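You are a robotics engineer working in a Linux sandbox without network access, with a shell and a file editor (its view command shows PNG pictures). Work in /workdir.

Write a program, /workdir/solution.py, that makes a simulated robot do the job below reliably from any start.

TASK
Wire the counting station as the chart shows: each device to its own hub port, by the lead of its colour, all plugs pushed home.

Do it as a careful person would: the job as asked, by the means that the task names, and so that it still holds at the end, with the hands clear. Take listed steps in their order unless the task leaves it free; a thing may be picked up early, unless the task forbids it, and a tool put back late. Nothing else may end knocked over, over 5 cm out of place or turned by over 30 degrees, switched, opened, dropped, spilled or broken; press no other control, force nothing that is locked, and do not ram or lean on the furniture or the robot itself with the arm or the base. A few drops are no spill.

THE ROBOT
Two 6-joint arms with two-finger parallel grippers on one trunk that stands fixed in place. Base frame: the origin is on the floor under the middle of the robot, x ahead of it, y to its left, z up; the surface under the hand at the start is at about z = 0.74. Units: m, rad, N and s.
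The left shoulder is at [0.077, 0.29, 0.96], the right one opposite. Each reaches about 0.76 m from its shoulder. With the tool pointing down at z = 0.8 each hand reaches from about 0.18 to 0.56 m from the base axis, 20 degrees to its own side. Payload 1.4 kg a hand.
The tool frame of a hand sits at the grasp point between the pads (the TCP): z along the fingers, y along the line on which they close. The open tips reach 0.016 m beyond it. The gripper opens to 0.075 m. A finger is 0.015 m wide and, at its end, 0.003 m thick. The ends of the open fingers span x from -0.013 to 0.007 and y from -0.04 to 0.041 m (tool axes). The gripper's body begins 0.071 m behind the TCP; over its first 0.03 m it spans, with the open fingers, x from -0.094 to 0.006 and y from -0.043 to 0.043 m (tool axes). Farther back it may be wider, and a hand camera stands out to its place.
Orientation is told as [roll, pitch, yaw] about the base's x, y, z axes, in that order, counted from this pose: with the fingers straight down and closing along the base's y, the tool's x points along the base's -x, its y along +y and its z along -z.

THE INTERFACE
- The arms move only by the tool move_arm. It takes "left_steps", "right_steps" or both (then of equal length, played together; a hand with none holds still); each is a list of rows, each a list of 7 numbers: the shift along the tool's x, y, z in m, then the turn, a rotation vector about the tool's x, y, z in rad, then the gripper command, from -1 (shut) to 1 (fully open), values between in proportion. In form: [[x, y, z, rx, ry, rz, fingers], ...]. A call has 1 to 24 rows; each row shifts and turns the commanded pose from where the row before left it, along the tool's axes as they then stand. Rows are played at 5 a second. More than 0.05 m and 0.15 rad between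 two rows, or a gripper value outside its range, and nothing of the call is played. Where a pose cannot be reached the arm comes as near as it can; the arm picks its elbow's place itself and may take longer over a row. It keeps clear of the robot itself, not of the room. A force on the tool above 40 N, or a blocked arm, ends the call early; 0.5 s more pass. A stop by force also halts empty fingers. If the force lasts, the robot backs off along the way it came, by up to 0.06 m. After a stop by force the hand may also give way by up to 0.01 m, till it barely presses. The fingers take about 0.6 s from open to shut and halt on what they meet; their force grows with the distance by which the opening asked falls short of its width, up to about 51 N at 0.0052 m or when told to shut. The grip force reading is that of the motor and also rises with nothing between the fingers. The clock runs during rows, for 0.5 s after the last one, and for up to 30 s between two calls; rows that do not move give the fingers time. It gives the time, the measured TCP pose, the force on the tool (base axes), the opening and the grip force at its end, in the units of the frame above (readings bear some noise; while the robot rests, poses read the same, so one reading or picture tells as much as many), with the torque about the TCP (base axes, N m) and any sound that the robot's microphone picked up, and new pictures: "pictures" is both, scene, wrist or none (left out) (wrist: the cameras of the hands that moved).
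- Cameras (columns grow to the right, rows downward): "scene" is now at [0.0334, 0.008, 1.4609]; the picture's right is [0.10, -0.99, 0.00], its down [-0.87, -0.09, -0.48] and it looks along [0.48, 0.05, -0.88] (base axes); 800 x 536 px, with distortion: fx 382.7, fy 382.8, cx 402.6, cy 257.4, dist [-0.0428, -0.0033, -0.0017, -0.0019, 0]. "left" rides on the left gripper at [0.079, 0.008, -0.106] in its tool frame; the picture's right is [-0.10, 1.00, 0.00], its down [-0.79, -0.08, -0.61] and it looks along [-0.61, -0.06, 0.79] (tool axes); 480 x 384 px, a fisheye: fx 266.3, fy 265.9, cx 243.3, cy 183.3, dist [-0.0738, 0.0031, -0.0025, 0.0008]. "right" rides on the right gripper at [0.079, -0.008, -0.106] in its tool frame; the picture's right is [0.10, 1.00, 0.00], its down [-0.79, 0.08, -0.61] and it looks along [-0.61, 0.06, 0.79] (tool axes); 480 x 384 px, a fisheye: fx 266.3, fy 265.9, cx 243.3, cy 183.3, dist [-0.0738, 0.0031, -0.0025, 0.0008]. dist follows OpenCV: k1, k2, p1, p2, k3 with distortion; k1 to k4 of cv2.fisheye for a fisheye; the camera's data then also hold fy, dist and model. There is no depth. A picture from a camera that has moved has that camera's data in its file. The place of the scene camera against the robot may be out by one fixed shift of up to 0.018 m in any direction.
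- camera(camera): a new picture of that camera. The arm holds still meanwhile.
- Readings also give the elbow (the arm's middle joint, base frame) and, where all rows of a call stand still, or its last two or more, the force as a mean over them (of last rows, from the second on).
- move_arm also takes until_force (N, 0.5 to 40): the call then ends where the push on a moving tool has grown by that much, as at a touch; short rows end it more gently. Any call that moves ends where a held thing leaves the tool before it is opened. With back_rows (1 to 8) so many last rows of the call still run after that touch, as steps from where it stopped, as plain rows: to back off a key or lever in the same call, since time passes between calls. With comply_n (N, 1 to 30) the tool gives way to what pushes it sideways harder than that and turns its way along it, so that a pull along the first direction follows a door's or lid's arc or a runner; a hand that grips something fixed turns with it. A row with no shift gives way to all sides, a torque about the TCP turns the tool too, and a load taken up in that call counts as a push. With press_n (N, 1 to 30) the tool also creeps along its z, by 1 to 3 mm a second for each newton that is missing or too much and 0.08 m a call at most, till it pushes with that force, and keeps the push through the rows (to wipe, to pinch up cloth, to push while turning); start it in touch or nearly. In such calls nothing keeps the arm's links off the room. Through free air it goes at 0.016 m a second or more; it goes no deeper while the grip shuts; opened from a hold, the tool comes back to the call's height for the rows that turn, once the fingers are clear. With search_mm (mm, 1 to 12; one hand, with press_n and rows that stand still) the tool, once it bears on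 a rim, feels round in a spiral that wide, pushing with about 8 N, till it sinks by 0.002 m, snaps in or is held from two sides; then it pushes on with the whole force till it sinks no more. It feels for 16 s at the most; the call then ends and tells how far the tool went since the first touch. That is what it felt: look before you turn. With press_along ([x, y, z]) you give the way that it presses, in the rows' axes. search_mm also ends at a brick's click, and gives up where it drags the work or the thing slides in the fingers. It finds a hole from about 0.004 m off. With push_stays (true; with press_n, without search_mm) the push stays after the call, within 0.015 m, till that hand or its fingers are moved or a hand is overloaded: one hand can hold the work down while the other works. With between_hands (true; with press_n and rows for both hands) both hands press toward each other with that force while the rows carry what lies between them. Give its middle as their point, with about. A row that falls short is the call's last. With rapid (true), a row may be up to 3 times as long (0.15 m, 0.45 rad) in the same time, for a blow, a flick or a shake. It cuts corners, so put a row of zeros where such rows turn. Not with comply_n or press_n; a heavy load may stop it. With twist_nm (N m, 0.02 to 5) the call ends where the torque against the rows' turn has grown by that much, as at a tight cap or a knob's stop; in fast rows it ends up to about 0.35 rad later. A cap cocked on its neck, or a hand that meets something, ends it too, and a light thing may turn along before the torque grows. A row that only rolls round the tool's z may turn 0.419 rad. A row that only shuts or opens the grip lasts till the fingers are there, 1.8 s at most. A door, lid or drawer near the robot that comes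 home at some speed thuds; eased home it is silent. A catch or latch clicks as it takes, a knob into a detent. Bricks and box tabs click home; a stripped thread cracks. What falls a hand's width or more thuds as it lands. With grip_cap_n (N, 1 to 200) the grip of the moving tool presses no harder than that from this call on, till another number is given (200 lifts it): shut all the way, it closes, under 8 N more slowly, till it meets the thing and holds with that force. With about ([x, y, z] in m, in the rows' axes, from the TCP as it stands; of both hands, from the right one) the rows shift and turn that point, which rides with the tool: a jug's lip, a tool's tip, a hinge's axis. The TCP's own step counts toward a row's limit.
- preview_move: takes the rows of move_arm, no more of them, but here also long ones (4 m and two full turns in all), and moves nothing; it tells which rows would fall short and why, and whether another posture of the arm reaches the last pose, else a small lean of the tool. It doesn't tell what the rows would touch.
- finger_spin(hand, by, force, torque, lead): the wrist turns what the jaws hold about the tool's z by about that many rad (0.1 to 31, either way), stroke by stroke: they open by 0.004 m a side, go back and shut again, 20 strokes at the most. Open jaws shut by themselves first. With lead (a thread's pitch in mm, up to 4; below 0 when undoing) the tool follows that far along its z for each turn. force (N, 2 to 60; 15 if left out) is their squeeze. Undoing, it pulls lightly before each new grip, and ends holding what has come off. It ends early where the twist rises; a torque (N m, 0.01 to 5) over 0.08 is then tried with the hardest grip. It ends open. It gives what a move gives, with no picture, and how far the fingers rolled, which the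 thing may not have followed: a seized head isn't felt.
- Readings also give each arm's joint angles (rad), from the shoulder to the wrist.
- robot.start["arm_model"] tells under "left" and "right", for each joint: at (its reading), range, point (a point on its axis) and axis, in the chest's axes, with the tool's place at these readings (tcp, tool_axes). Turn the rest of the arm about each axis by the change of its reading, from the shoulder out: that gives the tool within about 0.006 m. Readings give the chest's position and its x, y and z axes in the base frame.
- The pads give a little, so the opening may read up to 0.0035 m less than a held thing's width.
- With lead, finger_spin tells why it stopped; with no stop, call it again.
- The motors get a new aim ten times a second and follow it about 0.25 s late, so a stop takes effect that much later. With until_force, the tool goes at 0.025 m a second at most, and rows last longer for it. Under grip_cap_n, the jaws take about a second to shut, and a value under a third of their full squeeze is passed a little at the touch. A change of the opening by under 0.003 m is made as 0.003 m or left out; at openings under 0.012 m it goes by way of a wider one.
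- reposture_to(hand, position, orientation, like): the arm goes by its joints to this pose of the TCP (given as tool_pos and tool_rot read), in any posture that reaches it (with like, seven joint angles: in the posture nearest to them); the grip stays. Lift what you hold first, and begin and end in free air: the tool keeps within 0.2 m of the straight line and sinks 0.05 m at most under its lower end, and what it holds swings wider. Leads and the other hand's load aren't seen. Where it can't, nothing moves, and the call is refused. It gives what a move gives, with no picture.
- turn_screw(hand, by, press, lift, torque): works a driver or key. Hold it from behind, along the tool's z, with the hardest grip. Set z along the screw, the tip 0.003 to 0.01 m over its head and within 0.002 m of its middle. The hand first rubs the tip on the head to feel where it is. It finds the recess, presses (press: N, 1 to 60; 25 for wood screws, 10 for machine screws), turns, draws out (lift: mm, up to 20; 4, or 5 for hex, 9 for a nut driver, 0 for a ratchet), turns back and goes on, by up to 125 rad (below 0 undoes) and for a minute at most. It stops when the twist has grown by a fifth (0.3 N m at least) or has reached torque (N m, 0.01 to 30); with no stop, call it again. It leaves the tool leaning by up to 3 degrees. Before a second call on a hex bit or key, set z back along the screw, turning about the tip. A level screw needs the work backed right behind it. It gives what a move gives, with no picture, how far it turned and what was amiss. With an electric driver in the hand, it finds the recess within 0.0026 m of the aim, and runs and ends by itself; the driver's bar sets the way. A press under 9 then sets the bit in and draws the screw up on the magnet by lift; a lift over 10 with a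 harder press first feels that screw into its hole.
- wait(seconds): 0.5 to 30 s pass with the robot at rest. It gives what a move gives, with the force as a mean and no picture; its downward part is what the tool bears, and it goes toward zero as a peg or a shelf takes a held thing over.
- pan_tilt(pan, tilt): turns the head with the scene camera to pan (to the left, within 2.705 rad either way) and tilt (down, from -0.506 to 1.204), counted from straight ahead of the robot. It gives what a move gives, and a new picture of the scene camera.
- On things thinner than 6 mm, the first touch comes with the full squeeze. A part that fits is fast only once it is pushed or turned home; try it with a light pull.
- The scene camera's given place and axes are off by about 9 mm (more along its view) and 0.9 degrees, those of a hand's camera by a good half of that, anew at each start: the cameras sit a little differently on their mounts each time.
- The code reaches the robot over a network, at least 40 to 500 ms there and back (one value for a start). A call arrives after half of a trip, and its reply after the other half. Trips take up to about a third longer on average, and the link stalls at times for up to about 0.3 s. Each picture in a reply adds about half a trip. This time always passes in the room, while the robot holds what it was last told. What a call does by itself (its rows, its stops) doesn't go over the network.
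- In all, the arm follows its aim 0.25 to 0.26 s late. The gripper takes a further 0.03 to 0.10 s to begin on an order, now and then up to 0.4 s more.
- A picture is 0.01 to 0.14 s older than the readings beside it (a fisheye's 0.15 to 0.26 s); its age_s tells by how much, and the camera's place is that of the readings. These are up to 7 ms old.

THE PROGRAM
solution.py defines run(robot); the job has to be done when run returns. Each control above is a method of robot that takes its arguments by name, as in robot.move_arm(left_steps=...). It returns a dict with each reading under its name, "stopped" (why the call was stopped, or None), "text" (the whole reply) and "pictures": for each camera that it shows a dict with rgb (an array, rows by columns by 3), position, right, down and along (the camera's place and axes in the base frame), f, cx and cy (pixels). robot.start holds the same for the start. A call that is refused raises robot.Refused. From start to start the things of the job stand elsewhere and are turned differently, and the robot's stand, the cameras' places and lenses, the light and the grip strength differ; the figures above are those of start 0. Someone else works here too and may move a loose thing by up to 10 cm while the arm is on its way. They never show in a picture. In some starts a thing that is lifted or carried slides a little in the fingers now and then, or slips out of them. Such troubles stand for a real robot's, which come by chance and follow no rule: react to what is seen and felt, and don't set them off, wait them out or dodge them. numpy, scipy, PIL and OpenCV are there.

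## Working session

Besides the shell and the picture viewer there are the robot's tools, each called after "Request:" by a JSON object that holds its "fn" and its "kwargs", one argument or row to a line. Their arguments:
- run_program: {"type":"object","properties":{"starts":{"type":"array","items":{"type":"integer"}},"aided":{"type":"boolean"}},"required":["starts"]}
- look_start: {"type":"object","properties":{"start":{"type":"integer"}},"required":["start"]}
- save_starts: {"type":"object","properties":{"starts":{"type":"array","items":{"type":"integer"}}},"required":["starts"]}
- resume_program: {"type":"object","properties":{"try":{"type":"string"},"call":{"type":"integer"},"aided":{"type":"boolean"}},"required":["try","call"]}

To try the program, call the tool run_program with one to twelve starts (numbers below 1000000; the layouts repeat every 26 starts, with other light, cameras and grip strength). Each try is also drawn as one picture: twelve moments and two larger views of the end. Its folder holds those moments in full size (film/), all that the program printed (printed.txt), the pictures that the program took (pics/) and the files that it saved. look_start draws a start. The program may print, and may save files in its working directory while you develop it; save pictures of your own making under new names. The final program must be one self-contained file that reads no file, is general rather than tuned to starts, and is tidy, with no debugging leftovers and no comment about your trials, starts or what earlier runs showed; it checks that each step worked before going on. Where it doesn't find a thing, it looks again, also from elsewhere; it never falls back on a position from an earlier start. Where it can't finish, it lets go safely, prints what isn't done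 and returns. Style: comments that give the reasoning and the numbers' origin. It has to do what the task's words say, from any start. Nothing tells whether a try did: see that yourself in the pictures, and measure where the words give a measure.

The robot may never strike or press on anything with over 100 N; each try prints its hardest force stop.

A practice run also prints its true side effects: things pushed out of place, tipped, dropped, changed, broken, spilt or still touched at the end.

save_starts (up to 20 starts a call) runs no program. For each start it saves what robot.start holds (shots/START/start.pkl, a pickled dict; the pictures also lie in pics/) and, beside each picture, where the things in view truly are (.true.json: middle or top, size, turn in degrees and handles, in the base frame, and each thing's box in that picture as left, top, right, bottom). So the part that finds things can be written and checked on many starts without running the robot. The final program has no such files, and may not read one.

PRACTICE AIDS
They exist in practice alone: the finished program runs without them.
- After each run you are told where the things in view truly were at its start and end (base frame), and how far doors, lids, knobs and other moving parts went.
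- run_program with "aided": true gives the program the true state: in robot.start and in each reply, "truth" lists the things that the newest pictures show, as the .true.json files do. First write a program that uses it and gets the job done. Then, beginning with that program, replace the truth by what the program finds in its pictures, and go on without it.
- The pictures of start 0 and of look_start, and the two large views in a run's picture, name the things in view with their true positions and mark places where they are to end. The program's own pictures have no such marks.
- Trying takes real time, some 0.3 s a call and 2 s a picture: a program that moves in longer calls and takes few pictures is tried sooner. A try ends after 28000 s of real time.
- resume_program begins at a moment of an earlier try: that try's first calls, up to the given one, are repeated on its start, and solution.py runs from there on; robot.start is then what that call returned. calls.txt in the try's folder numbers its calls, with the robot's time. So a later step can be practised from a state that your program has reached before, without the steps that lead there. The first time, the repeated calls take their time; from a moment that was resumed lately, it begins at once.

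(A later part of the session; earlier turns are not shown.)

```bash
cd /workdir; cat dev/p3_plug.py
```

```text
# ---------------------------------------------------------------------------
# Plugs. A plug's frame lies in the middle of its body's front, which is flush
# with the device once it is home; x runs along the metal tip, z is up in the port.
# ---------------------------------------------------------------------------
BODY, CONE = 0.028, 0.009    # lengths of every plug's body and of the cone behind it


class Shape:
    """A rounded body with a metal tip before it and a cone for the cable behind it (sizes in mm)."""

    def __init__(self, width, height, corner, tip, tip_width, tip_height):
        self.width, self.height, self.tip = np.array([width, height, tip]) / 1000
        self.round = width == height
        angles = np.radians([a + 90 * quarter for quarter in range(4) for a in (0, 30, 60, 90)])
        ring = np.c_[np.cos(angles), np.sin(angles)]
        centres = np.repeat([[1, 1], [-1, 1], [-1, -1], [1, -1]], 4, 0) * [width / 2 - corner, height / 2 - corner]
        self.body = np.array([[x, *point] for bend in np.radians([0, 45, 90])
                              for x in (corner * (np.sin(bend) - 1), corner * (1 - np.sin(bend)) - 1000 * BODY)
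                              for point in centres + ring * corner * np.cos(bend)]) / 1000
        self.cone = np.array([[x, *(point * radius)] for point in ring
                              for x, radius in ((-BODY, 0.004), (-BODY - CONE, 0.0026))])
        self.cable = np.array([[x, *(point * radius)] for point in ring
                               for x, radius in ((-BODY - CONE, 0.0023), (-BODY - CONE - 0.012, 0.005))])
        self.stub = np.array([[x, *(point * 0.0018)] for point in ring for x in (-BODY - CONE, -BODY - CONE - 0.014)])
        self.metal = np.array([[x, y * tip_width / 2, z * tip_height / 2]
                               for x in (0, tip) for y in (1, -1) for z in (1, -1)]) / 1000
        self.middle = np.array([-BODY / 2, 0, 0])


SHAPES = {"flat": Shape(16.8, 9.4, 1.9, 9, 12, 4.5), "square": Shape(14.8, 11.9, 1.9, 13, 12, 8),
          "slim": Shape(12.7, 7.8, 1.6, 7, 8.3, 2.6), "barrel": Shape(10.7, 10.7, 3.5, 9, 5.5, 5.5),
          "jack": Shape(9.7, 9.7, 3.1, 14, 3.5, 3.5)}


def hull(pixels):
    """Indices of the convex outline of these pixels."""
    return cv2.convexHull(pixels.astype(np.float32), returnPoints=False)[:, 0]


def depth_inside(pixels, outline):
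    """How far inside the convex outline of a set of points each pixel is; below 0 outside."""
    corners = outline[hull(outline)]
    sides = unit(np.roll(corners, -1, 0) - corners)
    gaps = pixels[:, None] - corners
    return (sides[:, 0] * gaps[..., 1] - sides[:, 1] * gaps[..., 0]).min(1)


def paint(canvas, pixels, value=1.0):
    cv2.fillConvexPoly(canvas, np.round(pixels[hull(pixels)] * 16).astype(np.int32), value, cv2.LINE_8, 4)


class Plug:
    def __init__(self, colour, kind, frame):
        self.colour, self.kind, self.frame = colour, kind, frame
        self.shape = SHAPES[kind]
        self.fill = self.score = 0.0    # share and area (mm2) of its silhouette that showed its colour
        self.match = 0.0        # share of its outline that the last picture bore out

    @property
    def middle(self):
        return apply(self.frame, self.shape.middle)

    @property
    def on_edge(self):
        return not self.shape.round and abs(self.frame[2, 2]) < 0.7

    @property
    def across(self):
        """Its size between fingers that come from above."""
        return self.shape.height if self.on_edge else self.shape.width

    def silhouette(self, view, margin):
        canvas = np.zeros(view.value.shape, np.float32)
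        for part in (self.shape.body, self.shape.cone, self.shape.stub):
            paint(canvas, view.project(apply(self.frame, part)))
        return cv2.dilate(canvas, np.ones((2 * margin + 1,) * 2))

    def outline(self, view):
        """Points of the plug's frame on its coloured outline, with their pixels and outward normals."""
        shape = self.shape
        body, cone, cable, metal = (view.project(apply(self.frame, part))
                                    for part in (shape.body, shape.cone, shape.cable, shape.metal))
        from_front = apply(inverse(self.frame), view.pose[:3, 3])[0] > 0
        found = []
        for part, pixels, covers in ((shape.body, body, [cone, cable] + [metal] * bool(from_front)),
                                     (shape.cone, cone, [body, cable])):
            order = hull(pixels)
            order = np.r_[order, order[0]]
            sides = np.diff(pixels[order], axis=0)
            run = np.r_[0, np.cumsum(np.linalg.norm(sides, axis=1))]
            stations = np.arange(0.5, run[-1], 1.5)
            points = np.stack([np.interp(stations, run, column) for column in part[order].T], 1)
            at = view.project(apply(self.frame, points))
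            normals = unit(sides[np.searchsorted(run, stations) - 1])[:, ::-1] * [1, -1]
            free = np.all([depth_inside(at, cover) < -1.2 for cover in covers], axis=0)
            found.append((points[free], at[free], normals[free]))
        return [np.concatenate(columns) for columns in zip(*found)]

    def moved(self, frame):
        return Plug(self.colour, self.kind, frame)

    def fit(self, view, spread, reaches=(5, 3, 2, 2), pivot=None):
        """Refine the pose on the colour's edges; spread is its doubt, as a twist of the pivot's frame."""
        expected = pose(euler(0, 0, heading(self.frame)), self.middle) if pivot is None else pivot
        centre, prior = inverse(self.frame) @ expected, np.diag(np.asarray(spread, float) ** -2)
        for reach in reaches:
            points, pixels, normals = self.outline(view)
            found = view.edges(self.colour, pixels, normals, reach)
            good = np.isfinite(found)
            if good.sum() < 8:
                self.match = 0.0
                return self
            points, normals = apply(inverse(centre), points[good]), normals[good]
            targets = pixels[good] + found[good, None] * normals
            for _ in range(2):
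                now = self.frame @ centre
                jacobian, miss = slopes(lambda twist: (
                    (view.project(apply(now @ twist_pose(twist), points)) - targets) * normals).sum(1), TWIST_STEPS)
                weight = 1 / (1 + (miss / (0.3 * reach)) ** 2) / 0.7 ** 2
                step = -np.linalg.solve(jacobian.T @ (weight[:, None] * jacobian) + prior,
                                        jacobian.T @ (weight * miss) + prior @ pose_twist(inverse(expected) @ now))
                self.frame = now @ twist_pose(step) @ inverse(centre)
        self.match = np.exp(-((miss + jacobian @ step) / 0.9) ** 2).sum() / len(good)
        return self

    def fit_lying(self, view, doubt):
        """The best fit near this plug's place. An arched cable may hold its back up while its nose rests."""
        level = lying(self.colour, self.kind, self.middle, heading(self.frame), self.on_edge)
        nose = pose(euler(0, 0, heading(level.frame)), level.frame[:3, 3] * [1, 1, 0])
        spread = [doubt, doubt, 0.001, 0.01 if self.shape.round else 0.08, 0.08, 0.08]
        fits = [self.moved(nose @ pose(turn([0, angle, 0]), [0, 0, lift]) @ inverse(nose) @ level.frame)
                .fit(view, spread, pivot=nose @ shift(0, 0, lift))
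                for angle, lift in ((0, 0), (0.14, 0), (0.28, 0), (0.42, 0.002), (-0.14, 0.004))]
        return max(fits, key=lambda plug: plug.match - 25 * plug.middle[2])     # in doubt, it lies low

    def found_again(self, view):
        """As fit_lying, for a plug whose place is known to half a centimetre only."""
        plug = self.fit_lying(view, 0.004)
        if plug.match > 0.75:
            return plug
        return max((self.moved(shift(x, y, 0) @ self.frame).fit_lying(view, 0.003)
                    for x, y in product((-0.005, 0, 0.005), repeat=2)), key=lambda plug: plug.match)


def lying(colour, kind, middle, yaw, on_edge=False):
    shape = SHAPES[kind]
    height = shape.width if on_edge else shape.height
    frame = pose(euler(on_edge * np.pi / 2, 0, yaw), [middle[0], middle[1], height / 2])
    return Plug(colour, kind, frame @ shift(*-shape.middle))


def device_mask(view):
    """The pixels that show devices above a lying plug's height: their labels have the plugs' colours."""
    rows, columns = view.value.shape
    rays = view.rays(np.stack(np.meshgrid(np.arange(0.5, columns, 2), np.arange(0.5, rows, 2)), -1))
    hit = np.zeros(len(rays), bool)
    for x0, x1, y0, y1, height in DEVICES:
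        a, b = ((corner - view.pose[:3, 3]) / rays for corner in ([x0, y0, 0.012], [x1, y1, height]))
        hit |= np.maximum(np.minimum(a, b).max(1), 0) < np.maximum(a, b).min(1)
    return cv2.resize(hit.reshape(rows // 2, -1).astype(np.float32), (columns, rows))


def search(view, colour, kinds, hidden, area):
    """Every reading of what may be a plug of this colour in an area (x from, x to, y from, y to)."""
    # Its colour speaks for a plug, grey against it; what is hidden or shows another lead says nothing.
    signed = (view.masks[colour] + sum(view.masks.values()) - 1).clip(max=1) * (1 - hidden)
    # Seen from above in 2 mm cells, a plug is a spot that is thicker than the 4 mm cable.
    grid = np.stack(np.meshgrid(np.arange(area[0], area[1], 0.002), np.arange(area[2], area[3], 0.002), [0.005]), -1)
    grid = grid[:, :, 0]
    thickness = cv2.GaussianBlur(sample(np.maximum(signed, 0), view.project(grid)), (0, 0), 2.2)
    found = []
    for _ in range(6):
        peak = np.unravel_index(thickness.argmax(), thickness.shape)
        if thickness[peak] < 0.5:
            break
        thickness[np.linalg.norm(grid - grid[peak], axis=2) < 0.016] = 0
        found += match_at(view, signed, colour, kinds, grid[peak])
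    return [plug for plug in found if plug.fill > 0.5 and plug.match > 0.4]


def share_out(readings, kinds):
    """One plug of each kind, each in a place of its own, such that they explain the most."""
    def worth(plugs):
        plugs = [plug for plug in plugs if plug]
        if len(plugs) == 2 and np.linalg.norm(plugs[0].middle - plugs[1].middle) < 0.011:
            return -1
        return sum(plug.score for plug in plugs)

    choices = product(*[[None] + [plug for plug in readings if plug.kind == kind] for kind in kinds])
    return dict(zip(kinds, max(choices, key=worth)))


def match_at(view, signed, colour, kinds, spot):
    """For each kind and way of lying, the plug near the spot whose silhouette covers the most colour."""
    centre = view.project(spot)
    scale = np.linalg.norm(view.project(spot + 0.001 * view.pose[:3, 0]) - centre)      # px for a mm
    zoom, half, slack = 1.5 / scale, 68, 15     # work at 1.5 px for a mm
    patch = cv2.warpAffine(signed, np.array([[zoom, 0, half + slack - zoom * centre[0]],
                                             [0, zoom, half + slack - zoom * centre[1]]]), (2 * (half + slack) + 1,) * 2)

    def trial(kind, on_edge, middle, yaw):
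        plug = lying(colour, kind, middle, yaw, on_edge)
        origin = view.project(plug.middle)
        canvas = np.zeros((2 * half + 1,) * 2, np.float32)
        # The cone and the first of the cable tell the back from the front.
        for part, weight in ((plug.shape.stub, 0.6), (plug.shape.cone, 1), (plug.shape.body, 1)):
            paint(canvas, (view.project(apply(plug.frame, part)) - origin) * zoom + half, weight)
        _, covered, _, at = cv2.minMaxLoc(cv2.matchTemplate(patch, canvas, cv2.TM_CCORR))
        middle = view.on_level(centre + (np.array(at) - slack) / zoom, plug.middle[2])[0]
        return covered, covered / canvas.sum(), middle, yaw

    plugs = []
    for kind in kinds:
        for on_edge in (False, True)[:2 - SHAPES[kind].round]:
            rough = max((trial(kind, on_edge, spot, yaw) for yaw in np.radians(np.arange(0, 360, 15))),
                        key=lambda result: result[0])
            for back in (0, np.pi):
                covered, fill, middle, yaw = max((trial(kind, on_edge, rough[2], rough[3] + back + change)
                                                  for change in (-0.12, 0, 0.12)), key=lambda result: result[0])
                plug = lying(colour, kind, middle, yaw, on_edge).fit(view, LYING_SPREAD, (3, 2, 2))
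                # Standing on edge is the rarer way to lie, so it has to be clearly better.
                plug.fill, plug.score = fill, covered / 1.5 ** 2 * (0.6 + 0.4 * plug.match) * (1 - 0.06 * on_edge)
                plugs.append(plug)
    return plugs


LYING_SPREAD = [0.004, 0.004, 0.001, 0.01, 0.03, 0.1]
```

```bash
cd /workdir; cat dev/p4_hold.py
```

```text
# ---------------------------------------------------------------------------
# Taking a plug, carrying it and pushing it home
# ---------------------------------------------------------------------------
FINGER_ROOM = 0.013     # opening beyond a plug's width: more than the aim's error, less than a neighbour's gap
PAD_GIVE = 0.0013       # by this much the opening reads less than a held plug's width
FINGER_END = np.array([0.005, 0, 0.016])    # between the fingers' ends, in the tool's frame
HELD_AT = -0.019        # the rear third is held, so that the fingers stay off the device when the plug is home
HANG_Z = 0.31           # a short lead hangs 0.26 m down from the plug that is held
TRAIL_Z = 0.085         # over the plugs that are home, yet so low that a cable cannot fall on a device
LANE_X = -0.085         # from here back, the hand passes all devices at that height
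PUSHES = (15, 21, 27, 27)       # N; plugs need 6 to 24 N by their kind, and get no more than it takes


def port_frame(port):
    return shift(0, PORTS[port][1], PORT_Z)


class Grasp:
    """A way to take a plug by its sides. Only a hand that leans back over the cable can plug it in."""

    def __init__(self, arm, pitch, reverse=False, roll=0.0):
        self.arm, self.pitch, self.reverse, self.roll = arm, pitch, reverse, roll

    def tool(self, plug):
        """The tool's pose, with the fingers' ends 1 mm over the level of the plug's underside."""
        axes = (euler(0, tilt(plug.frame), heading(plug.frame)) @ euler(self.roll, 0, 0)
                @ hand_axes(0, self.pitch, np.pi * self.reverse))
        end = apply(plug.frame, [-0.013 if self.reverse else HELD_AT, 0, 0])
        underside = 0 if end[2] < 0.02 else end[2] - plug.shape.height / 2
        end[2] = underside + 0.001 + abs(np.sin(self.roll)) * (plug.across + FINGER_ROOM) / 2
        return pose(axes, end - axes @ FINGER_END)

    def fits(self, plug, boxes, room=0.005):
        tool = self.tool(plug)
        return (self.arm.clearance(tool, plug.across + FINGER_ROOM, boxes) > room
                and self.arm.reaches(tool, shift(0, 0, 0.05) @ tool))


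class Hold:
    """A plug that a hand closes on."""

    def __init__(self, grasp, plug):
        self.arm, self.plug, self.grasp = grasp.arm, plug, grasp
        self.held = None        # the plug's frame in the tool's
        self.aim = np.zeros(3)  # what friction and sag take from a move at the port, added to the next one

    def tool(self, frame):
        return frame @ inverse(self.held)

    def look(self, reply=None):
        """A hand picture; the held plug is kept from being taken for a part of its label."""
        def hidden(view):
            self.plug.frame = view.pose @ inverse(self.arm.mount) @ self.held
            return self.plug.silhouette(view, 5)

        self.check()
        view = self.arm.look(reply, hidden)
        self.plug.frame = self.arm.pose @ self.held
        return view

    def check(self):
        if self.arm.width < 0.004:
            raise Trouble("the plug slipped out")

    # -- taking and laying down ---------------------------------------------
    def take(self):
        """From a hover to fingers shut on the plug. Each look corrects what the last move missed."""
        arm = self.arm
        goal = self.grasp.tool(self.plug)
        arm.move(shift(0, 0, 0.014) @ goal, speed=0.1)
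        for _ in range(4):
            arm.settle(shift(0, 0, 0.014) @ goal, 0.002, 2)
            # Aimed 2 mm too deep, the fingers' ends surely come down on the table.
            reply = arm.play(arm.rows_to([arm.shifted(shift(0, 0, -0.016))], 0.04) + [np.zeros(6)], picture=True)
            self.plug = self.plug.fit_lying(arm.look(reply), 0.0025)
            if self.plug.match < 0.35:
                arm.play(arm.rows_to([arm.shifted(shift(0, 0, 0.03))], 0.08))
                raise Trouble("the plug is not between the fingers")
            goal = self.grasp.tool(self.plug)
            miss = euler(0, 0, -heading(self.plug.frame)) @ (apply(arm.pose, FINGER_END) - apply(goal, FINGER_END))
            if abs(miss[0]) < 0.003 and abs(miss[1]) < 0.0045 and miss[2] < 0.0035:
                break
            arm.play(arm.rows_to([arm.shifted(shift(0, 0, 0.016))], 0.08))
        else:
            raise Trouble("the fingers do not come down beside the plug")
        self.held = inverse(arm.pose) @ self.plug.frame
        arm.grip(0, rest=3)
        self.square_up()

    def square_up(self):
        """Closing pads centre the plug and turn its sides to theirs."""
        along = unit(self.held[:3, 0] * [1, 0, 1])
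        across = 2 if self.plug.on_edge else 1
        axes = np.c_[along, along, along]
        axes[:, across] = [0, np.sign(self.held[1, across]), 0]
        axes[:, 3 - across] = np.cross(axes[:, (4 - across) % 3], axes[:, (5 - across) % 3])
        middle = apply(self.held, self.plug.shape.middle) * [1, 0, 1]
        self.held = pose(axes, middle) @ shift(*-self.plug.shape.middle)

    def carry(self, frame, hang):
        """Take the plug to this pose: low, trailing its cable, or so high that a short lead hangs clear."""
        arm, goal, height = self.arm, self.tool(frame), HANG_Z if hang else TRAIL_Z
        arm.local = np.eye(4)
        up = arm.highest(arm.pose, height)
        out = shift(min(0, LANE_X - up[0, 3]), 0, 0) @ up
        turned = arm.highest(pose(goal[:3, :3], out[:3, 3]), height)
        way = [up] + [step for step in [out, turned][:1 + hang] if arm.reaches(step, margin=0.04)]
        arm.move(*way, arm.highest(goal, height), speed=0.14, rest=3 * hang)    # the pause lets the swinging die down
        self.check()
        arm.move(goal, speed=0.1)
        self.check()

    def lay(self):
        """Down until the fingers' ends are on the table, and let go."""
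        arm = self.arm
        arm.move(shift(0, 0, -0.001 - apply(arm.pose, FINGER_END)[2]) @ arm.pose, speed=0.06)
        self.let_go()

    def let_go(self):
        arm = self.arm
        arm.grip(arm.width + FINGER_ROOM, rest=2)
        arm.play(arm.rows_to([arm.shifted(shift(0, 0, 0.035))], 0.06))

    # -- plugging in --------------------------------------------------------
    def measure(self):
        """Where the plug sits in the fingers now. Its background must not be its label, which has its colour."""
        view, start = self.look(), self.plug.frame
        pads = start @ shift(HELD_AT, 0, 0)
        plug = self.plug.moved(start).fit(view, [0.0015, 0.0007, 0.001, 0.02, 0.04, 0.02], pivot=pads)
        if plug.match < 0.75:   # it may have slid or tipped in the fingers
            slides = [pads @ twist_pose(np.array([x, 0, z, 0, angle, 0]))
                      for x in (-0.005, 0, 0.005) for z in (-0.004, 0, 0.004) for angle in (-0.3, -0.15, 0, 0.15, 0.3)]
            other = max((self.plug.moved(slid @ shift(-HELD_AT, 0, 0))
                         .fit(view, [0.004, 0.0007, 0.003, 0.02, 0.1, 0.02], (3, 2, 2), slid) for slid in slides),
                        key=lambda trial: trial.match)
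            if other.match > plug.match + 0.1:
                plug = other
        if plug.match < 0.45:
            raise Trouble("the plug does not sit well in the fingers")
        self.plug, self.held = plug, inverse(self.arm.pose) @ plug.frame

    def command(self, home, tip, force=0.0):
        """The command that brings the plug's tip to this place, counted from the port's mouth, and pushes."""
        length = self.plug.shape.tip
        goal = self.tool(shift(*(self.aim + tip - [length, 0, 0])) @ home)
        return self.arm.command_for(goal, (np.array([force, 0, 0]), apply(self.held, [length, 0, 0])))

    def tip_after(self, home, commands, speeds):
        """Move, and see where the plug's tip has got to."""
        self.look(self.arm.play(self.arm.rows_to(commands, speeds) + [np.zeros(6)], picture=True, may_stop=True))
        return apply(self.plug.frame, [self.plug.shape.tip, 0, 0]) - home[:3, 3]

    def peck(self, home, y, z):
        """Draw back, come in slowly and press with some 9 N, which takes a tip that is in the mouth a little way in."""
        back, near, touch, press = (self.command(home, [x, y, z], force)
                                    for x, force in ((-0.012, 0), (-0.003, 0), (0.004, 1), (0.004, 6)))
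        tip = self.tip_after(home, [back, back, near, touch, press], [0.09, 0.09, 0.02, 0.015, 0.05])
        self.aim[1:] -= 0.6 * np.clip(tip[1:] - [y, z], -0.004, 0.004)
        return tip

    def push(self, home):
        """Push ever harder until the plug snaps in. False if it only sits on the rim or stays short."""
        length = self.plug.shape.tip
        self.arm.sounds.clear()
        for force in PUSHES:
            light, hard = (self.command(home, [length, 0, 0], push) for push in (3, force))
            depth = self.tip_after(home, [hard, hard, light], 0.07)[0]
            if depth < 0.0025 or any("snap" in sound for sound in self.arm.sounds):
                break
        return depth > length - 0.002

    def insert(self, home):
        """Find the port by pecks, each aimed by a picture of the last, and push the plug home."""
        tip = self.tip_after(home, [self.command(home, [x, 0, 0.007]) for x in (-0.025, -0.012)], 0.06)
        self.aim[1:] -= 0.7 * (tip[1:] - [0, 0.007])
        # A picture tells least how far the plug is from the camera. A touch above the port tells that.
        depth = self.peck(home, 0, 0.007)[0]
        if abs(depth) > 0.008:
            raise Trouble("something is in the way at the port")
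        ray = apply(self.plug.frame, self.plug.shape.middle) - (self.arm.pose @ self.arm.mount)[:3, 3]
        self.held = inverse(self.arm.pose) @ shift(*(-depth * ray / ray[0])) @ self.plug.frame
        # The mouth catches a tip within about 1 mm. Each miss makes the port less likely to be just there.
        spots = np.array(list(product(np.arange(-4, 5), np.arange(-8, 9)))) * 0.0005
        odds = (1 + ((spots / [0.0008, 0.0016]) ** 2).sum(1)) ** -2
        for _ in range(24):
            tip = self.peck(home, *spots[odds.argmax()])
            if tip[0] > 0.001 and self.push(home):
                self.arm.play(self.arm.rows_to([self.command(home, [self.plug.shape.tip, 0, 0])], 0.05), may_stop=True)
                return self.let_go()
            odds *= 1 - 0.7 * np.exp(-((spots - tip[1:]) ** 2).sum(1) / 0.001 ** 2)
        raise Trouble("the tip does not find the port")
```

```bash
cd /workdir; cat dev/p5_job.py; cat dev/harness.py
```

```text
# ---------------------------------------------------------------------------
# The job
# ---------------------------------------------------------------------------
TABLE_AREA = (-0.26, 0.14, -0.62, 0.62)     # where leads are looked for: all that lies before the chart
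PLUG_GAP = 0.05         # a short lead that is laid down from hanging forms a U this wide, the flat plug on the left
BERTH_WIDTH = 0.1       # or a V this wide, if its first plug goes into a port
SPRING_BACK = 0.4       # a plug that is let go turns by this share of its angle to the cable's pull
CALIBRATION_POSES = [   # x, y, z, pitch, yaw for the left hand: they show labels and move every joint
    (-0.13, 0.14, 0.13, -0.5, -0.2), (-0.13, 0.22, 0.07, -0.55, -0.9), (-0.07, 0.05, 0.05, -0.65, 0),
    (-0.12, 0, 0.06, -0.4, 0.8), (-0.11, 0.06, 0.11, -0.1, 0)]
SPARE_POSES = [(-0.15, y, 0.1, -0.2, 0) for y in (0.1, 0.2, 0.02, 0.3, 0.15, 0.25)]


class Lead:
    def __init__(self, colour, ports):
        self.colour = colour
        self.hub, self.device = sorted(ports, key=lambda port: PORTS[port][0] != "hub")
        self.ports = [self.hub, self.device]
        # Every cable is 0.10 to 0.13 m longer than the way between its ports.
        self.length = abs(PORTS[self.hub][1] - PORTS[self.device][1]) + 0.12
        self.long = self.length > 0.3
        self.cells = np.zeros((0, 2))   # where the head camera last saw its colour on the table
        self.wrong = []                 # readings of plugs that the fingers or a closer look disproved

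    def footprint(self, plug, hang):
        """Points of the table that have to be free when this plug is laid down there."""
        back = 0.025 + self.length / 2 if hang else 0.045
        side = 0 if not hang else -PLUG_GAP if plug.kind == "flat" else PLUG_GAP
        points = [[x, y, 0] for x in np.arange(0.01, -back, -0.015) for y in np.linspace(0, side, 3)]
        return apply(pose(euler(0, 0, heading(plug.frame)), plug.frame[:3, 3]), points)[:, :2]


class Job:
    def __init__(self, robot):
        self.robot = robot
        self.arms = [Arm(robot, "left"), Arm(robot, "right")]
        self.station, self.view, self.hold = None, None, None
        self.leads, self.home = [], set()       # home: the ports that hold their plug

    # -- looking ------------------------------------------------------------
    def prepare(self):
        """Find the station, and learn each arm's errors from its labels."""
        for arm in self.arms:
            arm.opening = OPEN_WIDTH
            arm.park()
        for head in (None, (0, 1.0), (0.3, 1.0), (-0.3, 1.0), (0, 0.75)):
            reply = self.robot.pan_tilt(pan=head[0], tilt=head[1]) if head else self.robot.camera(camera="scene")
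            self.view = View(reply["pictures"]["scene"])
            self.station = find_station(self.view)
            if self.station:
                break
        else:
            raise Trouble("the station is not in sight")
        self.leads = [Lead(colour, [port for port, own in enumerate(self.station.colours) if own == colour])
                      for colour in COLOURS]
        for arm in self.arms:
            arm.station, arm.base = self.station, inverse(self.station.frame)
            for count, (x, y, z, pitch, yaw) in enumerate(CALIBRATION_POSES + SPARE_POSES):
                if count >= len(CALIBRATION_POSES) and arm.fingertip_pixels() is not None:
                    break
                arm.local = np.eye(4)
                goal = pose(hand_axes(0, pitch, yaw * arm.sign), [x, y * arm.sign, z])
                arm.note_fingertips(arm.look(arm.move(goal, picture=True)))
            arm.park()

    def survey(self):
        """A head picture with both arms out of the way."""
        for arm in self.arms:
            arm.park()
        view = View(self.robot.camera(camera="scene")["pictures"]["scene"])
        view.pose, self.view = self.view.pose, view
        free = 1 - device_mask(view)
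        for lead in self.leads:
            # A cable is two pixels wide here and pales by the blur; specks of grain are shorter than it.
            _, parts, sizes, _ = cv2.connectedComponentsWithStats((view.tints[lead.colour] * free > 0.7).astype(np.uint8))
            pixels = np.argwhere((parts > 0) & (sizes[parts, cv2.CC_STAT_AREA] > 12))[:, ::-1]
            cells = view.on_level(pixels, 0.004)[:, :2] if len(pixels) else np.zeros((0, 2))
            lead.cells = cells[np.all((cells > TABLE_AREA[::2]) & (cells < TABLE_AREA[1::2]), axis=1)]

    def loose_plugs(self, view, lead, area, hidden=0):
        """The lead's plugs that lie in an area of this picture, by their ports."""
        hidden = np.maximum(hidden, device_mask(view))
        for port in self.home & set(lead.ports):
            hidden = np.maximum(hidden, Plug(lead.colour, PORTS[port][2], port_frame(port)).silhouette(view, 2))
        ports = [port for port in lead.ports if port not in self.home]
        kinds = [PORTS[port][2] for port in ports]
        readings = [plug for plug in search(view, lead.colour, kinds, hidden, area)
                    if not any(plug.kind == other.kind and plug.on_edge == other.on_edge
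                               and np.linalg.norm(plug.middle - other.middle) < 0.012 for other in lead.wrong)]
        return dict(zip(ports, share_out(readings, kinds).values()))

    def look_down(self, lead, port, y):
        """Seek a plug with a hand's camera, which sees finer than the head's and also beside the devices."""
        arm = self.engage(self.arms[y < 0])
        arm.opening = OPEN_WIDTH
        view = arm.look(arm.travel(pose(hand_axes(0, 0, 0), [-0.07, y, SAFE_Z]), picture=True))
        return self.loose_plugs(view, lead, (*TABLE_AREA[:2], y - 0.16, y + 0.16), arm.finger_mask(view))[port]

    def find(self, lead, port):
        plug = self.loose_plugs(self.view, lead, TABLE_AREA)[port]
        for y in sorted((0.45, 0.27, 0.09, -0.09, -0.27, -0.45), key=lambda y: abs(y - PORTS[port][1])):
            plug = plug or self.look_down(lead, port, y)
        if not plug:
            lead.wrong.clear()
            raise Trouble("the plug is not in sight")
        return plug

    def engage(self, arm):
        """One arm works at a time."""
        self.arms[arm is self.arms[0]].park()
        return arm

    # -- planning -----------------------------------------------------------
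    def boxes(self, but=None):
        """What the hand has to keep clear of: the devices and the plugs in them."""
        plugs = [(-BODY - CONE, 0, PORTS[port][1] - 0.009, PORTS[port][1] + 0.009, PORT_Z + 0.006)
                 for port in self.home if port != but]
        return np.array([*DEVICES, *plugs])

    def arms_for(self, *ys):
        return self.arms if sum(ys) > 0 else self.arms[::-1]

    def direct_grasp(self, plug, port, room=0.005):
        """A grasp with which the plug can be both taken and pushed home, or None."""
        if plug.on_edge:
            return None
        at_home = Plug(plug.colour, plug.kind, port_frame(port))
        for arm in self.arms_for(plug.middle[1], PORTS[port][1]):
            for pitch in (-0.65, -0.76, -0.5):
                grasp = Grasp(arm, pitch)
                if grasp.fits(plug, self.boxes(port), room) and grasp.fits(at_home, self.boxes(port), 0.002):
                    return grasp
        return None

    def anchor(self, lead):
        """Where the cable leaves the lead's plug that is home, if one is."""
        return next((np.array([-BODY - CONE, PORTS[port][1]]) for port in lead.ports if port in self.home), None)

    def hangs(self, lead):
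        """Only a short lead with both ends free can be lifted clear of the table."""
        return not lead.long and self.anchor(lead) is None

    def spots(self, lead, plug, keep_free):
        """Places to lay a plug down at, the best first, each with the heading that the plug will come to rest in."""
        anchor, hang = self.anchor(lead), self.hangs(lead)
        taken = [other.cells for other in self.leads if other is not lead] + [np.array([[1.0, 0]])]
        taken = cKDTree(np.concatenate(taken + ([keep_free] if keep_free is not None else [])))
        # A long lead's first plug goes most of its way now: the cable then trails straight and hardly turns it.
        near = plug.middle if hang or anchor is not None else [-0.12, PORTS[lead.hub][1], 0]
        behind, boxes, spots = apply(plug.frame, [-0.13, 0, 0]), self.boxes(), []
        for x, y, yaw in product((-0.07, -0.09, -0.11, -0.13), np.arange(-0.45, 0.46, 0.015),
                                 np.radians(np.arange(-120, 121, 15))):
            spot = lying(plug.colour, plug.kind, (x, y), yaw)
            cover = lead.footprint(spot, hang)
            if anchor is not None and np.linalg.norm(cover[-1] - anchor) > lead.length - 0.07:
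                continue
            gaps = np.minimum(taken.query(cover)[0], box_gaps(np.c_[cover, 0 * cover[:, 0]], boxes))
            beyond = np.maximum(0, np.maximum(-0.22 - cover[:, 0], np.abs(cover[:, 1]) - 0.5))
            cost = np.maximum(0, 0.035 - gaps).sum() + 0.5 * beyond.sum() + 0.3 * np.linalg.norm(spot.middle - near)
            rest = yaw
            if not hang:    # a cable can be drawn but not pushed
                drawn = spot.middle - behind
                rest += SPRING_BACK * wrap(np.arctan2(drawn[1], drawn[0]) - yaw)
                cost += max(0, 0.11 - np.linalg.norm(drawn))
            spots.append((cost + 0.03 * abs(rest), len(spots), spot, rest))
        return [entry[2:] for entry in sorted(spots)]

    def detour(self, lead, plug, port, keep_free=None):
        """A grasp, and a free spot where the plug can be laid so that it can then be taken for plugging in."""
        boxes, spots = self.boxes(), self.spots(lead, plug, keep_free)
        for roll in (0, 0.25, -0.25):
            grasps = [Grasp(arm, pitch, reverse, roll) for pitch in (-0.6, -0.3, 0) for reverse in (False, True)
                      for arm in self.arms_for(plug.middle[1])]
            grasps = [grasp for grasp in grasps if grasp.fits(plug, boxes)]
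            # Best with room for a swing of 17 degrees either way; at the least, a step in the right direction.
            for swings, count in (((-0.3, 0.3), 900), ((0,), 900), ((), None)) if grasps else ():
                for spot, rest in spots[:count]:
                    grasp = next((grasp for grasp in grasps if grasp.fits(spot, boxes)), None)
                    if grasp and all(self.direct_grasp(lying(plug.colour, plug.kind, spot.middle, rest + swing), port)
                                     for swing in swings):
                        return grasp, spot
        raise Trouble("no grasp reaches the plug")

    def berth(self, lead, port):
        """Points of the table that the lead will cover once this plug is home."""
        y = PORTS[port][1]
        if self.anchor(lead) is None:
            other = y - BERTH_WIDTH if port == lead.hub else y + BERTH_WIDTH
        else:
            other = self.anchor(lead)[1]
        return np.array(list(product(np.arange(-0.2, -0.02, 0.015), np.linspace(y, other, 12))))

    # -- acting -------------------------------------------------------------
    def fetch(self, lead, port, keep_free=None):
        """Take a loose plug. Returns the spot to lay it at, or None if it can go straight into its port."""
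        plug = self.find(lead, port)
        for _ in range(4):
            grasp, spot = self.direct_grasp(plug, port) if keep_free is None else None, None
            if not grasp:
                grasp, spot = self.detour(lead, plug, port, keep_free)
            arm = self.engage(grasp.arm)
            arm.opening = plug.across + FINGER_ROOM
            seen = plug.found_again(arm.look(arm.travel(shift(0, 0, 0.05) @ grasp.tool(plug), picture=True)))
            if seen.match < 0.55:
                seen = self.look_down(lead, port, np.clip(plug.middle[1], -0.45, 0.45))
                if not seen:
                    lead.wrong.append(plug)
                    raise Trouble("the plug is not where it was seen")
                plug = seen
                continue
            plug = seen
            if grasp.fits(plug, self.boxes(), 0.001):
                break
        else:
            raise Trouble("the looks at the plug do not agree")
        self.hold = Hold(grasp, plug)
        self.hold.take()
        if abs(arm.width + PAD_GIVE - plug.across) > 0.0013:
            if arm.width > 0.004:
                lead.wrong.append(plug)
            raise Trouble(f"the fingers hold {1000 * arm.width:.1f} mm, which is not the plug")
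        lead.wrong.clear()
        return spot

    def lay_at(self, lead, spot):
        self.hold.carry(shift(0, 0, 0.015) @ spot.frame, self.hangs(lead))
        self.hold.lay()
        self.hold = None

    def connect(self, lead, port):
        """One step towards having this plug home: clear its berth, turn it the right way, or plug it in."""
        self.survey()
        berth = self.berth(lead, port)
        for other in self.leads:
            if other is not lead and self.hangs(other) and len(other.cells):
                if (cKDTree(berth).query(other.cells)[0] < 0.02).sum() > 10:
                    return self.lay_at(other, self.fetch(other, other.hub, keep_free=berth))
        spot = self.fetch(lead, port)
        if spot:
            return self.lay_at(lead, spot)
        hold, home = self.hold, port_frame(port)
        # Tipped nose down before the port, the plug is seen against the table.
        hold.carry(shift(-0.075, 0, -0.002) @ home @ pose(turn([0, 0.35, 0])), self.hangs(lead))
        hold.measure()
        hold.insert(home)
        self.hold = None
        self.home.add(port)

    def let_go(self):
        """After trouble: set down what a hand holds, and clear the hands."""
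        hold, self.hold = self.hold, None
        if hold and hold.arm.opening == 0:
            arm = hold.arm
            if arm.width > 0.004 and apply(arm.pose, FINGER_END)[2] > 0.008:
                arm.move(shift(min(0, -0.08 - arm.pose[0, 3]), 0, 0) @ arm.pose, speed=0.05)
                hold.lay()
            else:
                hold.let_go()

    def steps(self):
        """The order of the plugs, such that each cable is laid over finished ones and none is drawn from under another.

        The short leads lie on each other's side, so both hub plugs go first. The long ones lie
        beside their devices, and are carried from there over the short ones to the hub.
        """
        short = sorted((lead for lead in self.leads if not lead.long), key=lambda lead: lead.hub)
        return ([(lead, lead.hub) for lead in short] + [(lead, lead.device) for lead in short[::-1]]
                + [(lead, port) for lead in self.leads if lead.long for port in lead.ports])

    def work(self):
        for lead, port in self.steps():
            for _ in range(7):
                if port in self.home:
                    break
                try:
                    self.connect(lead, port)
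                except Trouble as trouble:
                    print(f"{lead.colour} {PORTS[port][2]} plug: {trouble}")
                    self.let_go()
        self.survey()
import sys,pickle,time,traceback,os
sys.path.insert(0,'/workdir/dev')
import sol
from sol import *
np.set_printoptions(linewidth=200,suppress=True)
REC=[];G=dict(verb=1,calls=0,t=0,job=None,img=0,truth=None)
def show(P): return '%s %s'%((P[:3,3]*1000).round(1),np.degrees(hand_angles(P)).round(1))
def showp(P): return '%s %s'%((P[:3,3]*1000).round(1),np.degrees(Rotation.from_matrix(P[:3,:3]).as_euler('xyz')).round(1))
def desc(p): return 'None' if p is None else '%s %s%s(%4.0f,%4.0f,%4.0f) s%.0f f%.2f m%.2f'%(p.colour,p.kind,'^' if p.on_edge else '',*(p.middle[:2]*1000),np.degrees(heading(p.frame)),p.score,p.fill,p.match)
def say(*a): print('%4d %5.0f'%(G['calls'],G['t']),*a,flush=True)
class Spy:
    def __init__(s,r): s.r=r;s.start=r.start;s.Refused=r.Refused
    def __getattr__(s,k):
        f=getattr(s.r,k)
        def g(**kw):
            r=f(**kw);G['calls']+=1;G['t']=r.get('t',G['t'])
            if r.get('stopped') or r.get('heard') or 'out of reach' in r['text']: say('   !',k,r.get('stopped'),r.get('heard'),[l for l in r['text'].split('\n') if ': ' not in l or l.split(': ')[0] not in r])
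            if 'truth' in r and r['truth']: G['truth']=r['truth']
            return r
        return g
def wrapm(cls,name,after=None,before=None):
    f=getattr(cls,name)
    def g(self,*a,**k):
        if before: before(self,*a,**k)
        r=f(self,*a,**k)
        if after: after(self,r,*a,**k)
        return r
    setattr(cls,name,g)
def overlay(view,plugs,name,centre=None,Z=4,W=130,H=110,pts=None):
    u=view.project(plugs[0].middle if centre is None else centre)
    x0,y0=int(u[0]-W/2),int(u[1]-H/2)
    im=cv2.getRectSubPix(view.lens['rgb'],(W,H),(float(np.clip(x0+(W-1)/2,0,479)),float(np.clip(y0+(H-1)/2,0,383))))
    im=cv2.resize(im[:,:,::-1],None,fx=Z,fy=Z,interpolation=cv2.INTER_CUBIC)
    f=lambda px:((px-[x0,y0]+0.5)*Z-0.5)
    for p in plugs:
        for q in f(p.outline(view)[1]): cv2.circle(im,tuple(np.round(q).astype(int)),1,(255,255,255),-1)
        m=view.project(apply(p.frame,p.shape.metal));cv2.polylines(im,[np.round(f(m[hull(m)])).astype(np.int32)],True,(255,0,255),1)
    if pts is not None:
        for q in f(view.project(pts)): cv2.circle(im,tuple(np.round(q).astype(int)),2,(0,255,255),-1)
    im=np.ascontiguousarray(im[::-1,::-1]) if view.lens['model']=='fisheye' else im
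    cv2.putText(im,'%d c%d %s'%(G['img'],G['calls'],name),(5,18),0,0.6,(0,255,255),2)
    cv2.imwrite('ov_%03d.jpg'%G['img'],im);G['img']+=1
def topview(view,name):
    y,x=np.meshgrid(np.arange(0.58,-0.6,-0.0015),np.arange(0.14,-0.27,-0.0015))
    u=view.project(np.stack([x,y,0*x+0.004],-1)).astype(np.float32)
    im=cv2.remap(view.lens['rgb'],u[...,0],u[...,1],cv2.INTER_CUBIC)[:,:,::-1].copy()
    cv2.putText(im,name,(5,18),0,0.6,(0,255,255),2)
    return im
def a_look(arm,v,*a,**k):
    G['view']=v
    REC.append(dict(kind='look',call=G['calls'],side=arm.side,lens={k:x for k,x in v.lens.items() if k!='rgb'},pose=v.pose.copy(),tool=arm.pose,mount=arm.mount,marks=v.marks,joints=arm.joints,read=arm.read,command=arm.command))
wrapm(Arm,'look',a_look)
def a_play(arm,r,*a,**k):
    G['F']=arm.base[:3,:3]@r[arm.side+'_force']
    if G['verb']>1: say('     ',arm.side[0],show(arm.pose),'lag',((arm.read[:3,3]-arm.command[:3,3])*1000).round(1),'F',G['F'].round(1),'w',arm.width)
wrapm(Arm,'play',a_play)
def checkpoint(job):
    r=job.robot;job.robot=None
    for a in job.arms: a.robot=None
    pickle.dump((job,G['calls']),open('cp_%03d.pkl'%G['calls'],'wb'))
    job.robot=r
    for a in job.arms: a.robot=r
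def slim(v):
    v.rgb=v.value=v.tints=v.masks=None
def a_survey(job,r):
    say('SURVEY home',sorted(job.home))
    cv2.imwrite('top_%03d.jpg'%G['calls'],topview(job.view,'call %d'%G['calls']))
    keep=job.view;import copy;job.view=copy.copy(keep);slim(job.view)
    for a in job.arms: slim(a.eye)
    checkpoint(job);job.view=keep
wrapm(Job,'survey',a_survey)
wrapm(Job,'loose_plugs',lambda j,r,v,*a:(say('  sees',v.lens['model'][:4],*map(desc,r.values())),[overlay(v,[p for p in r.values() if p],'hover',Z=2,W=260,H=220) for _ in [0] if v.lens['model']=='fisheye' and any(r.values())]))
wrapm(Plug,'found_again',lambda p,r,v:(say('  hover',desc(r),'tilt %.0f'%np.degrees(tilt(r.frame)),'off',((r.middle-p.middle)*1000).round(1),'marks',v.marks),overlay(v,[r],'hover')))
wrapm(Job,'detour',lambda j,r,*a,**k:say('  detour',r[0].arm.side,'pitch',r[0].pitch,'rev',r[0].reverse,'roll',r[0].roll,'->',desc(r[1])))
wrapm(Hold,'take',lambda h,r:(say('  took',h.arm.side,'pitch',h.grasp.pitch,desc(h.plug),'w %.1f'%(h.arm.width*1000),'held',showp(h.held),'end in plug',(apply(inverse(h.held),FINGER_END)*1000).round(1)),overlay(G['view'],[h.plug],'take')))
wrapm(Hold,'measure',lambda h,r,*a:(say('  measured',showp(h.held),'m%.2f'%h.plug.match,'end in plug',(apply(inverse(h.held),FINGER_END)*1000).round(1)),overlay(G['view'],[h.plug],'measure')))
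def a_hlook(h,v,*a):
    tip=apply(h.plug.frame,[h.plug.shape.tip,0,0]);port=min(range(8),key=lambda i:abs(PORTS[i][1]-tip[1]))
    if tip[0]>-0.02:
        e=tip-port_frame(port)[:3,3]
        say('    tip',h.plug.kind,(e*1000).round(1),'rpy',np.degrees(Rotation.from_matrix(h.plug.frame[:3,:3]).as_euler('xyz')).round(1),'F',G['F'].round(1),'marks',v.marks)
        if G['verb']>0: overlay(v,[h.plug],'tip',pts=apply(port_frame(port),[[0,0,0]]))
wrapm(Hold,'look',a_hlook)
def a_prep(job,r):
    for a in job.arms: say('cal',a.side,len(a.sightings),a.fingertip_pixels() is not None,np.degrees(a.errors[:6]).round(1))
    say('station',showp(job.station.frame))
wrapm(Job,'prepare',a_prep)
def start(robot,cp=None):
    spy=Spy(robot)
    if cp:
        job,G['calls']=pickle.load(open(cp,'rb'));job.robot=spy
        for a in job.arms: a.robot=spy
    else:
        job=Job(spy);job.prepare()
    G['job']=job
    return job
def finish():
    pickle.dump(REC,open('rec.pkl','wb'))
    say('END home',sorted(G['job'].home) if G['job'] else None,'cpu %.0f'%time.process_time())
```

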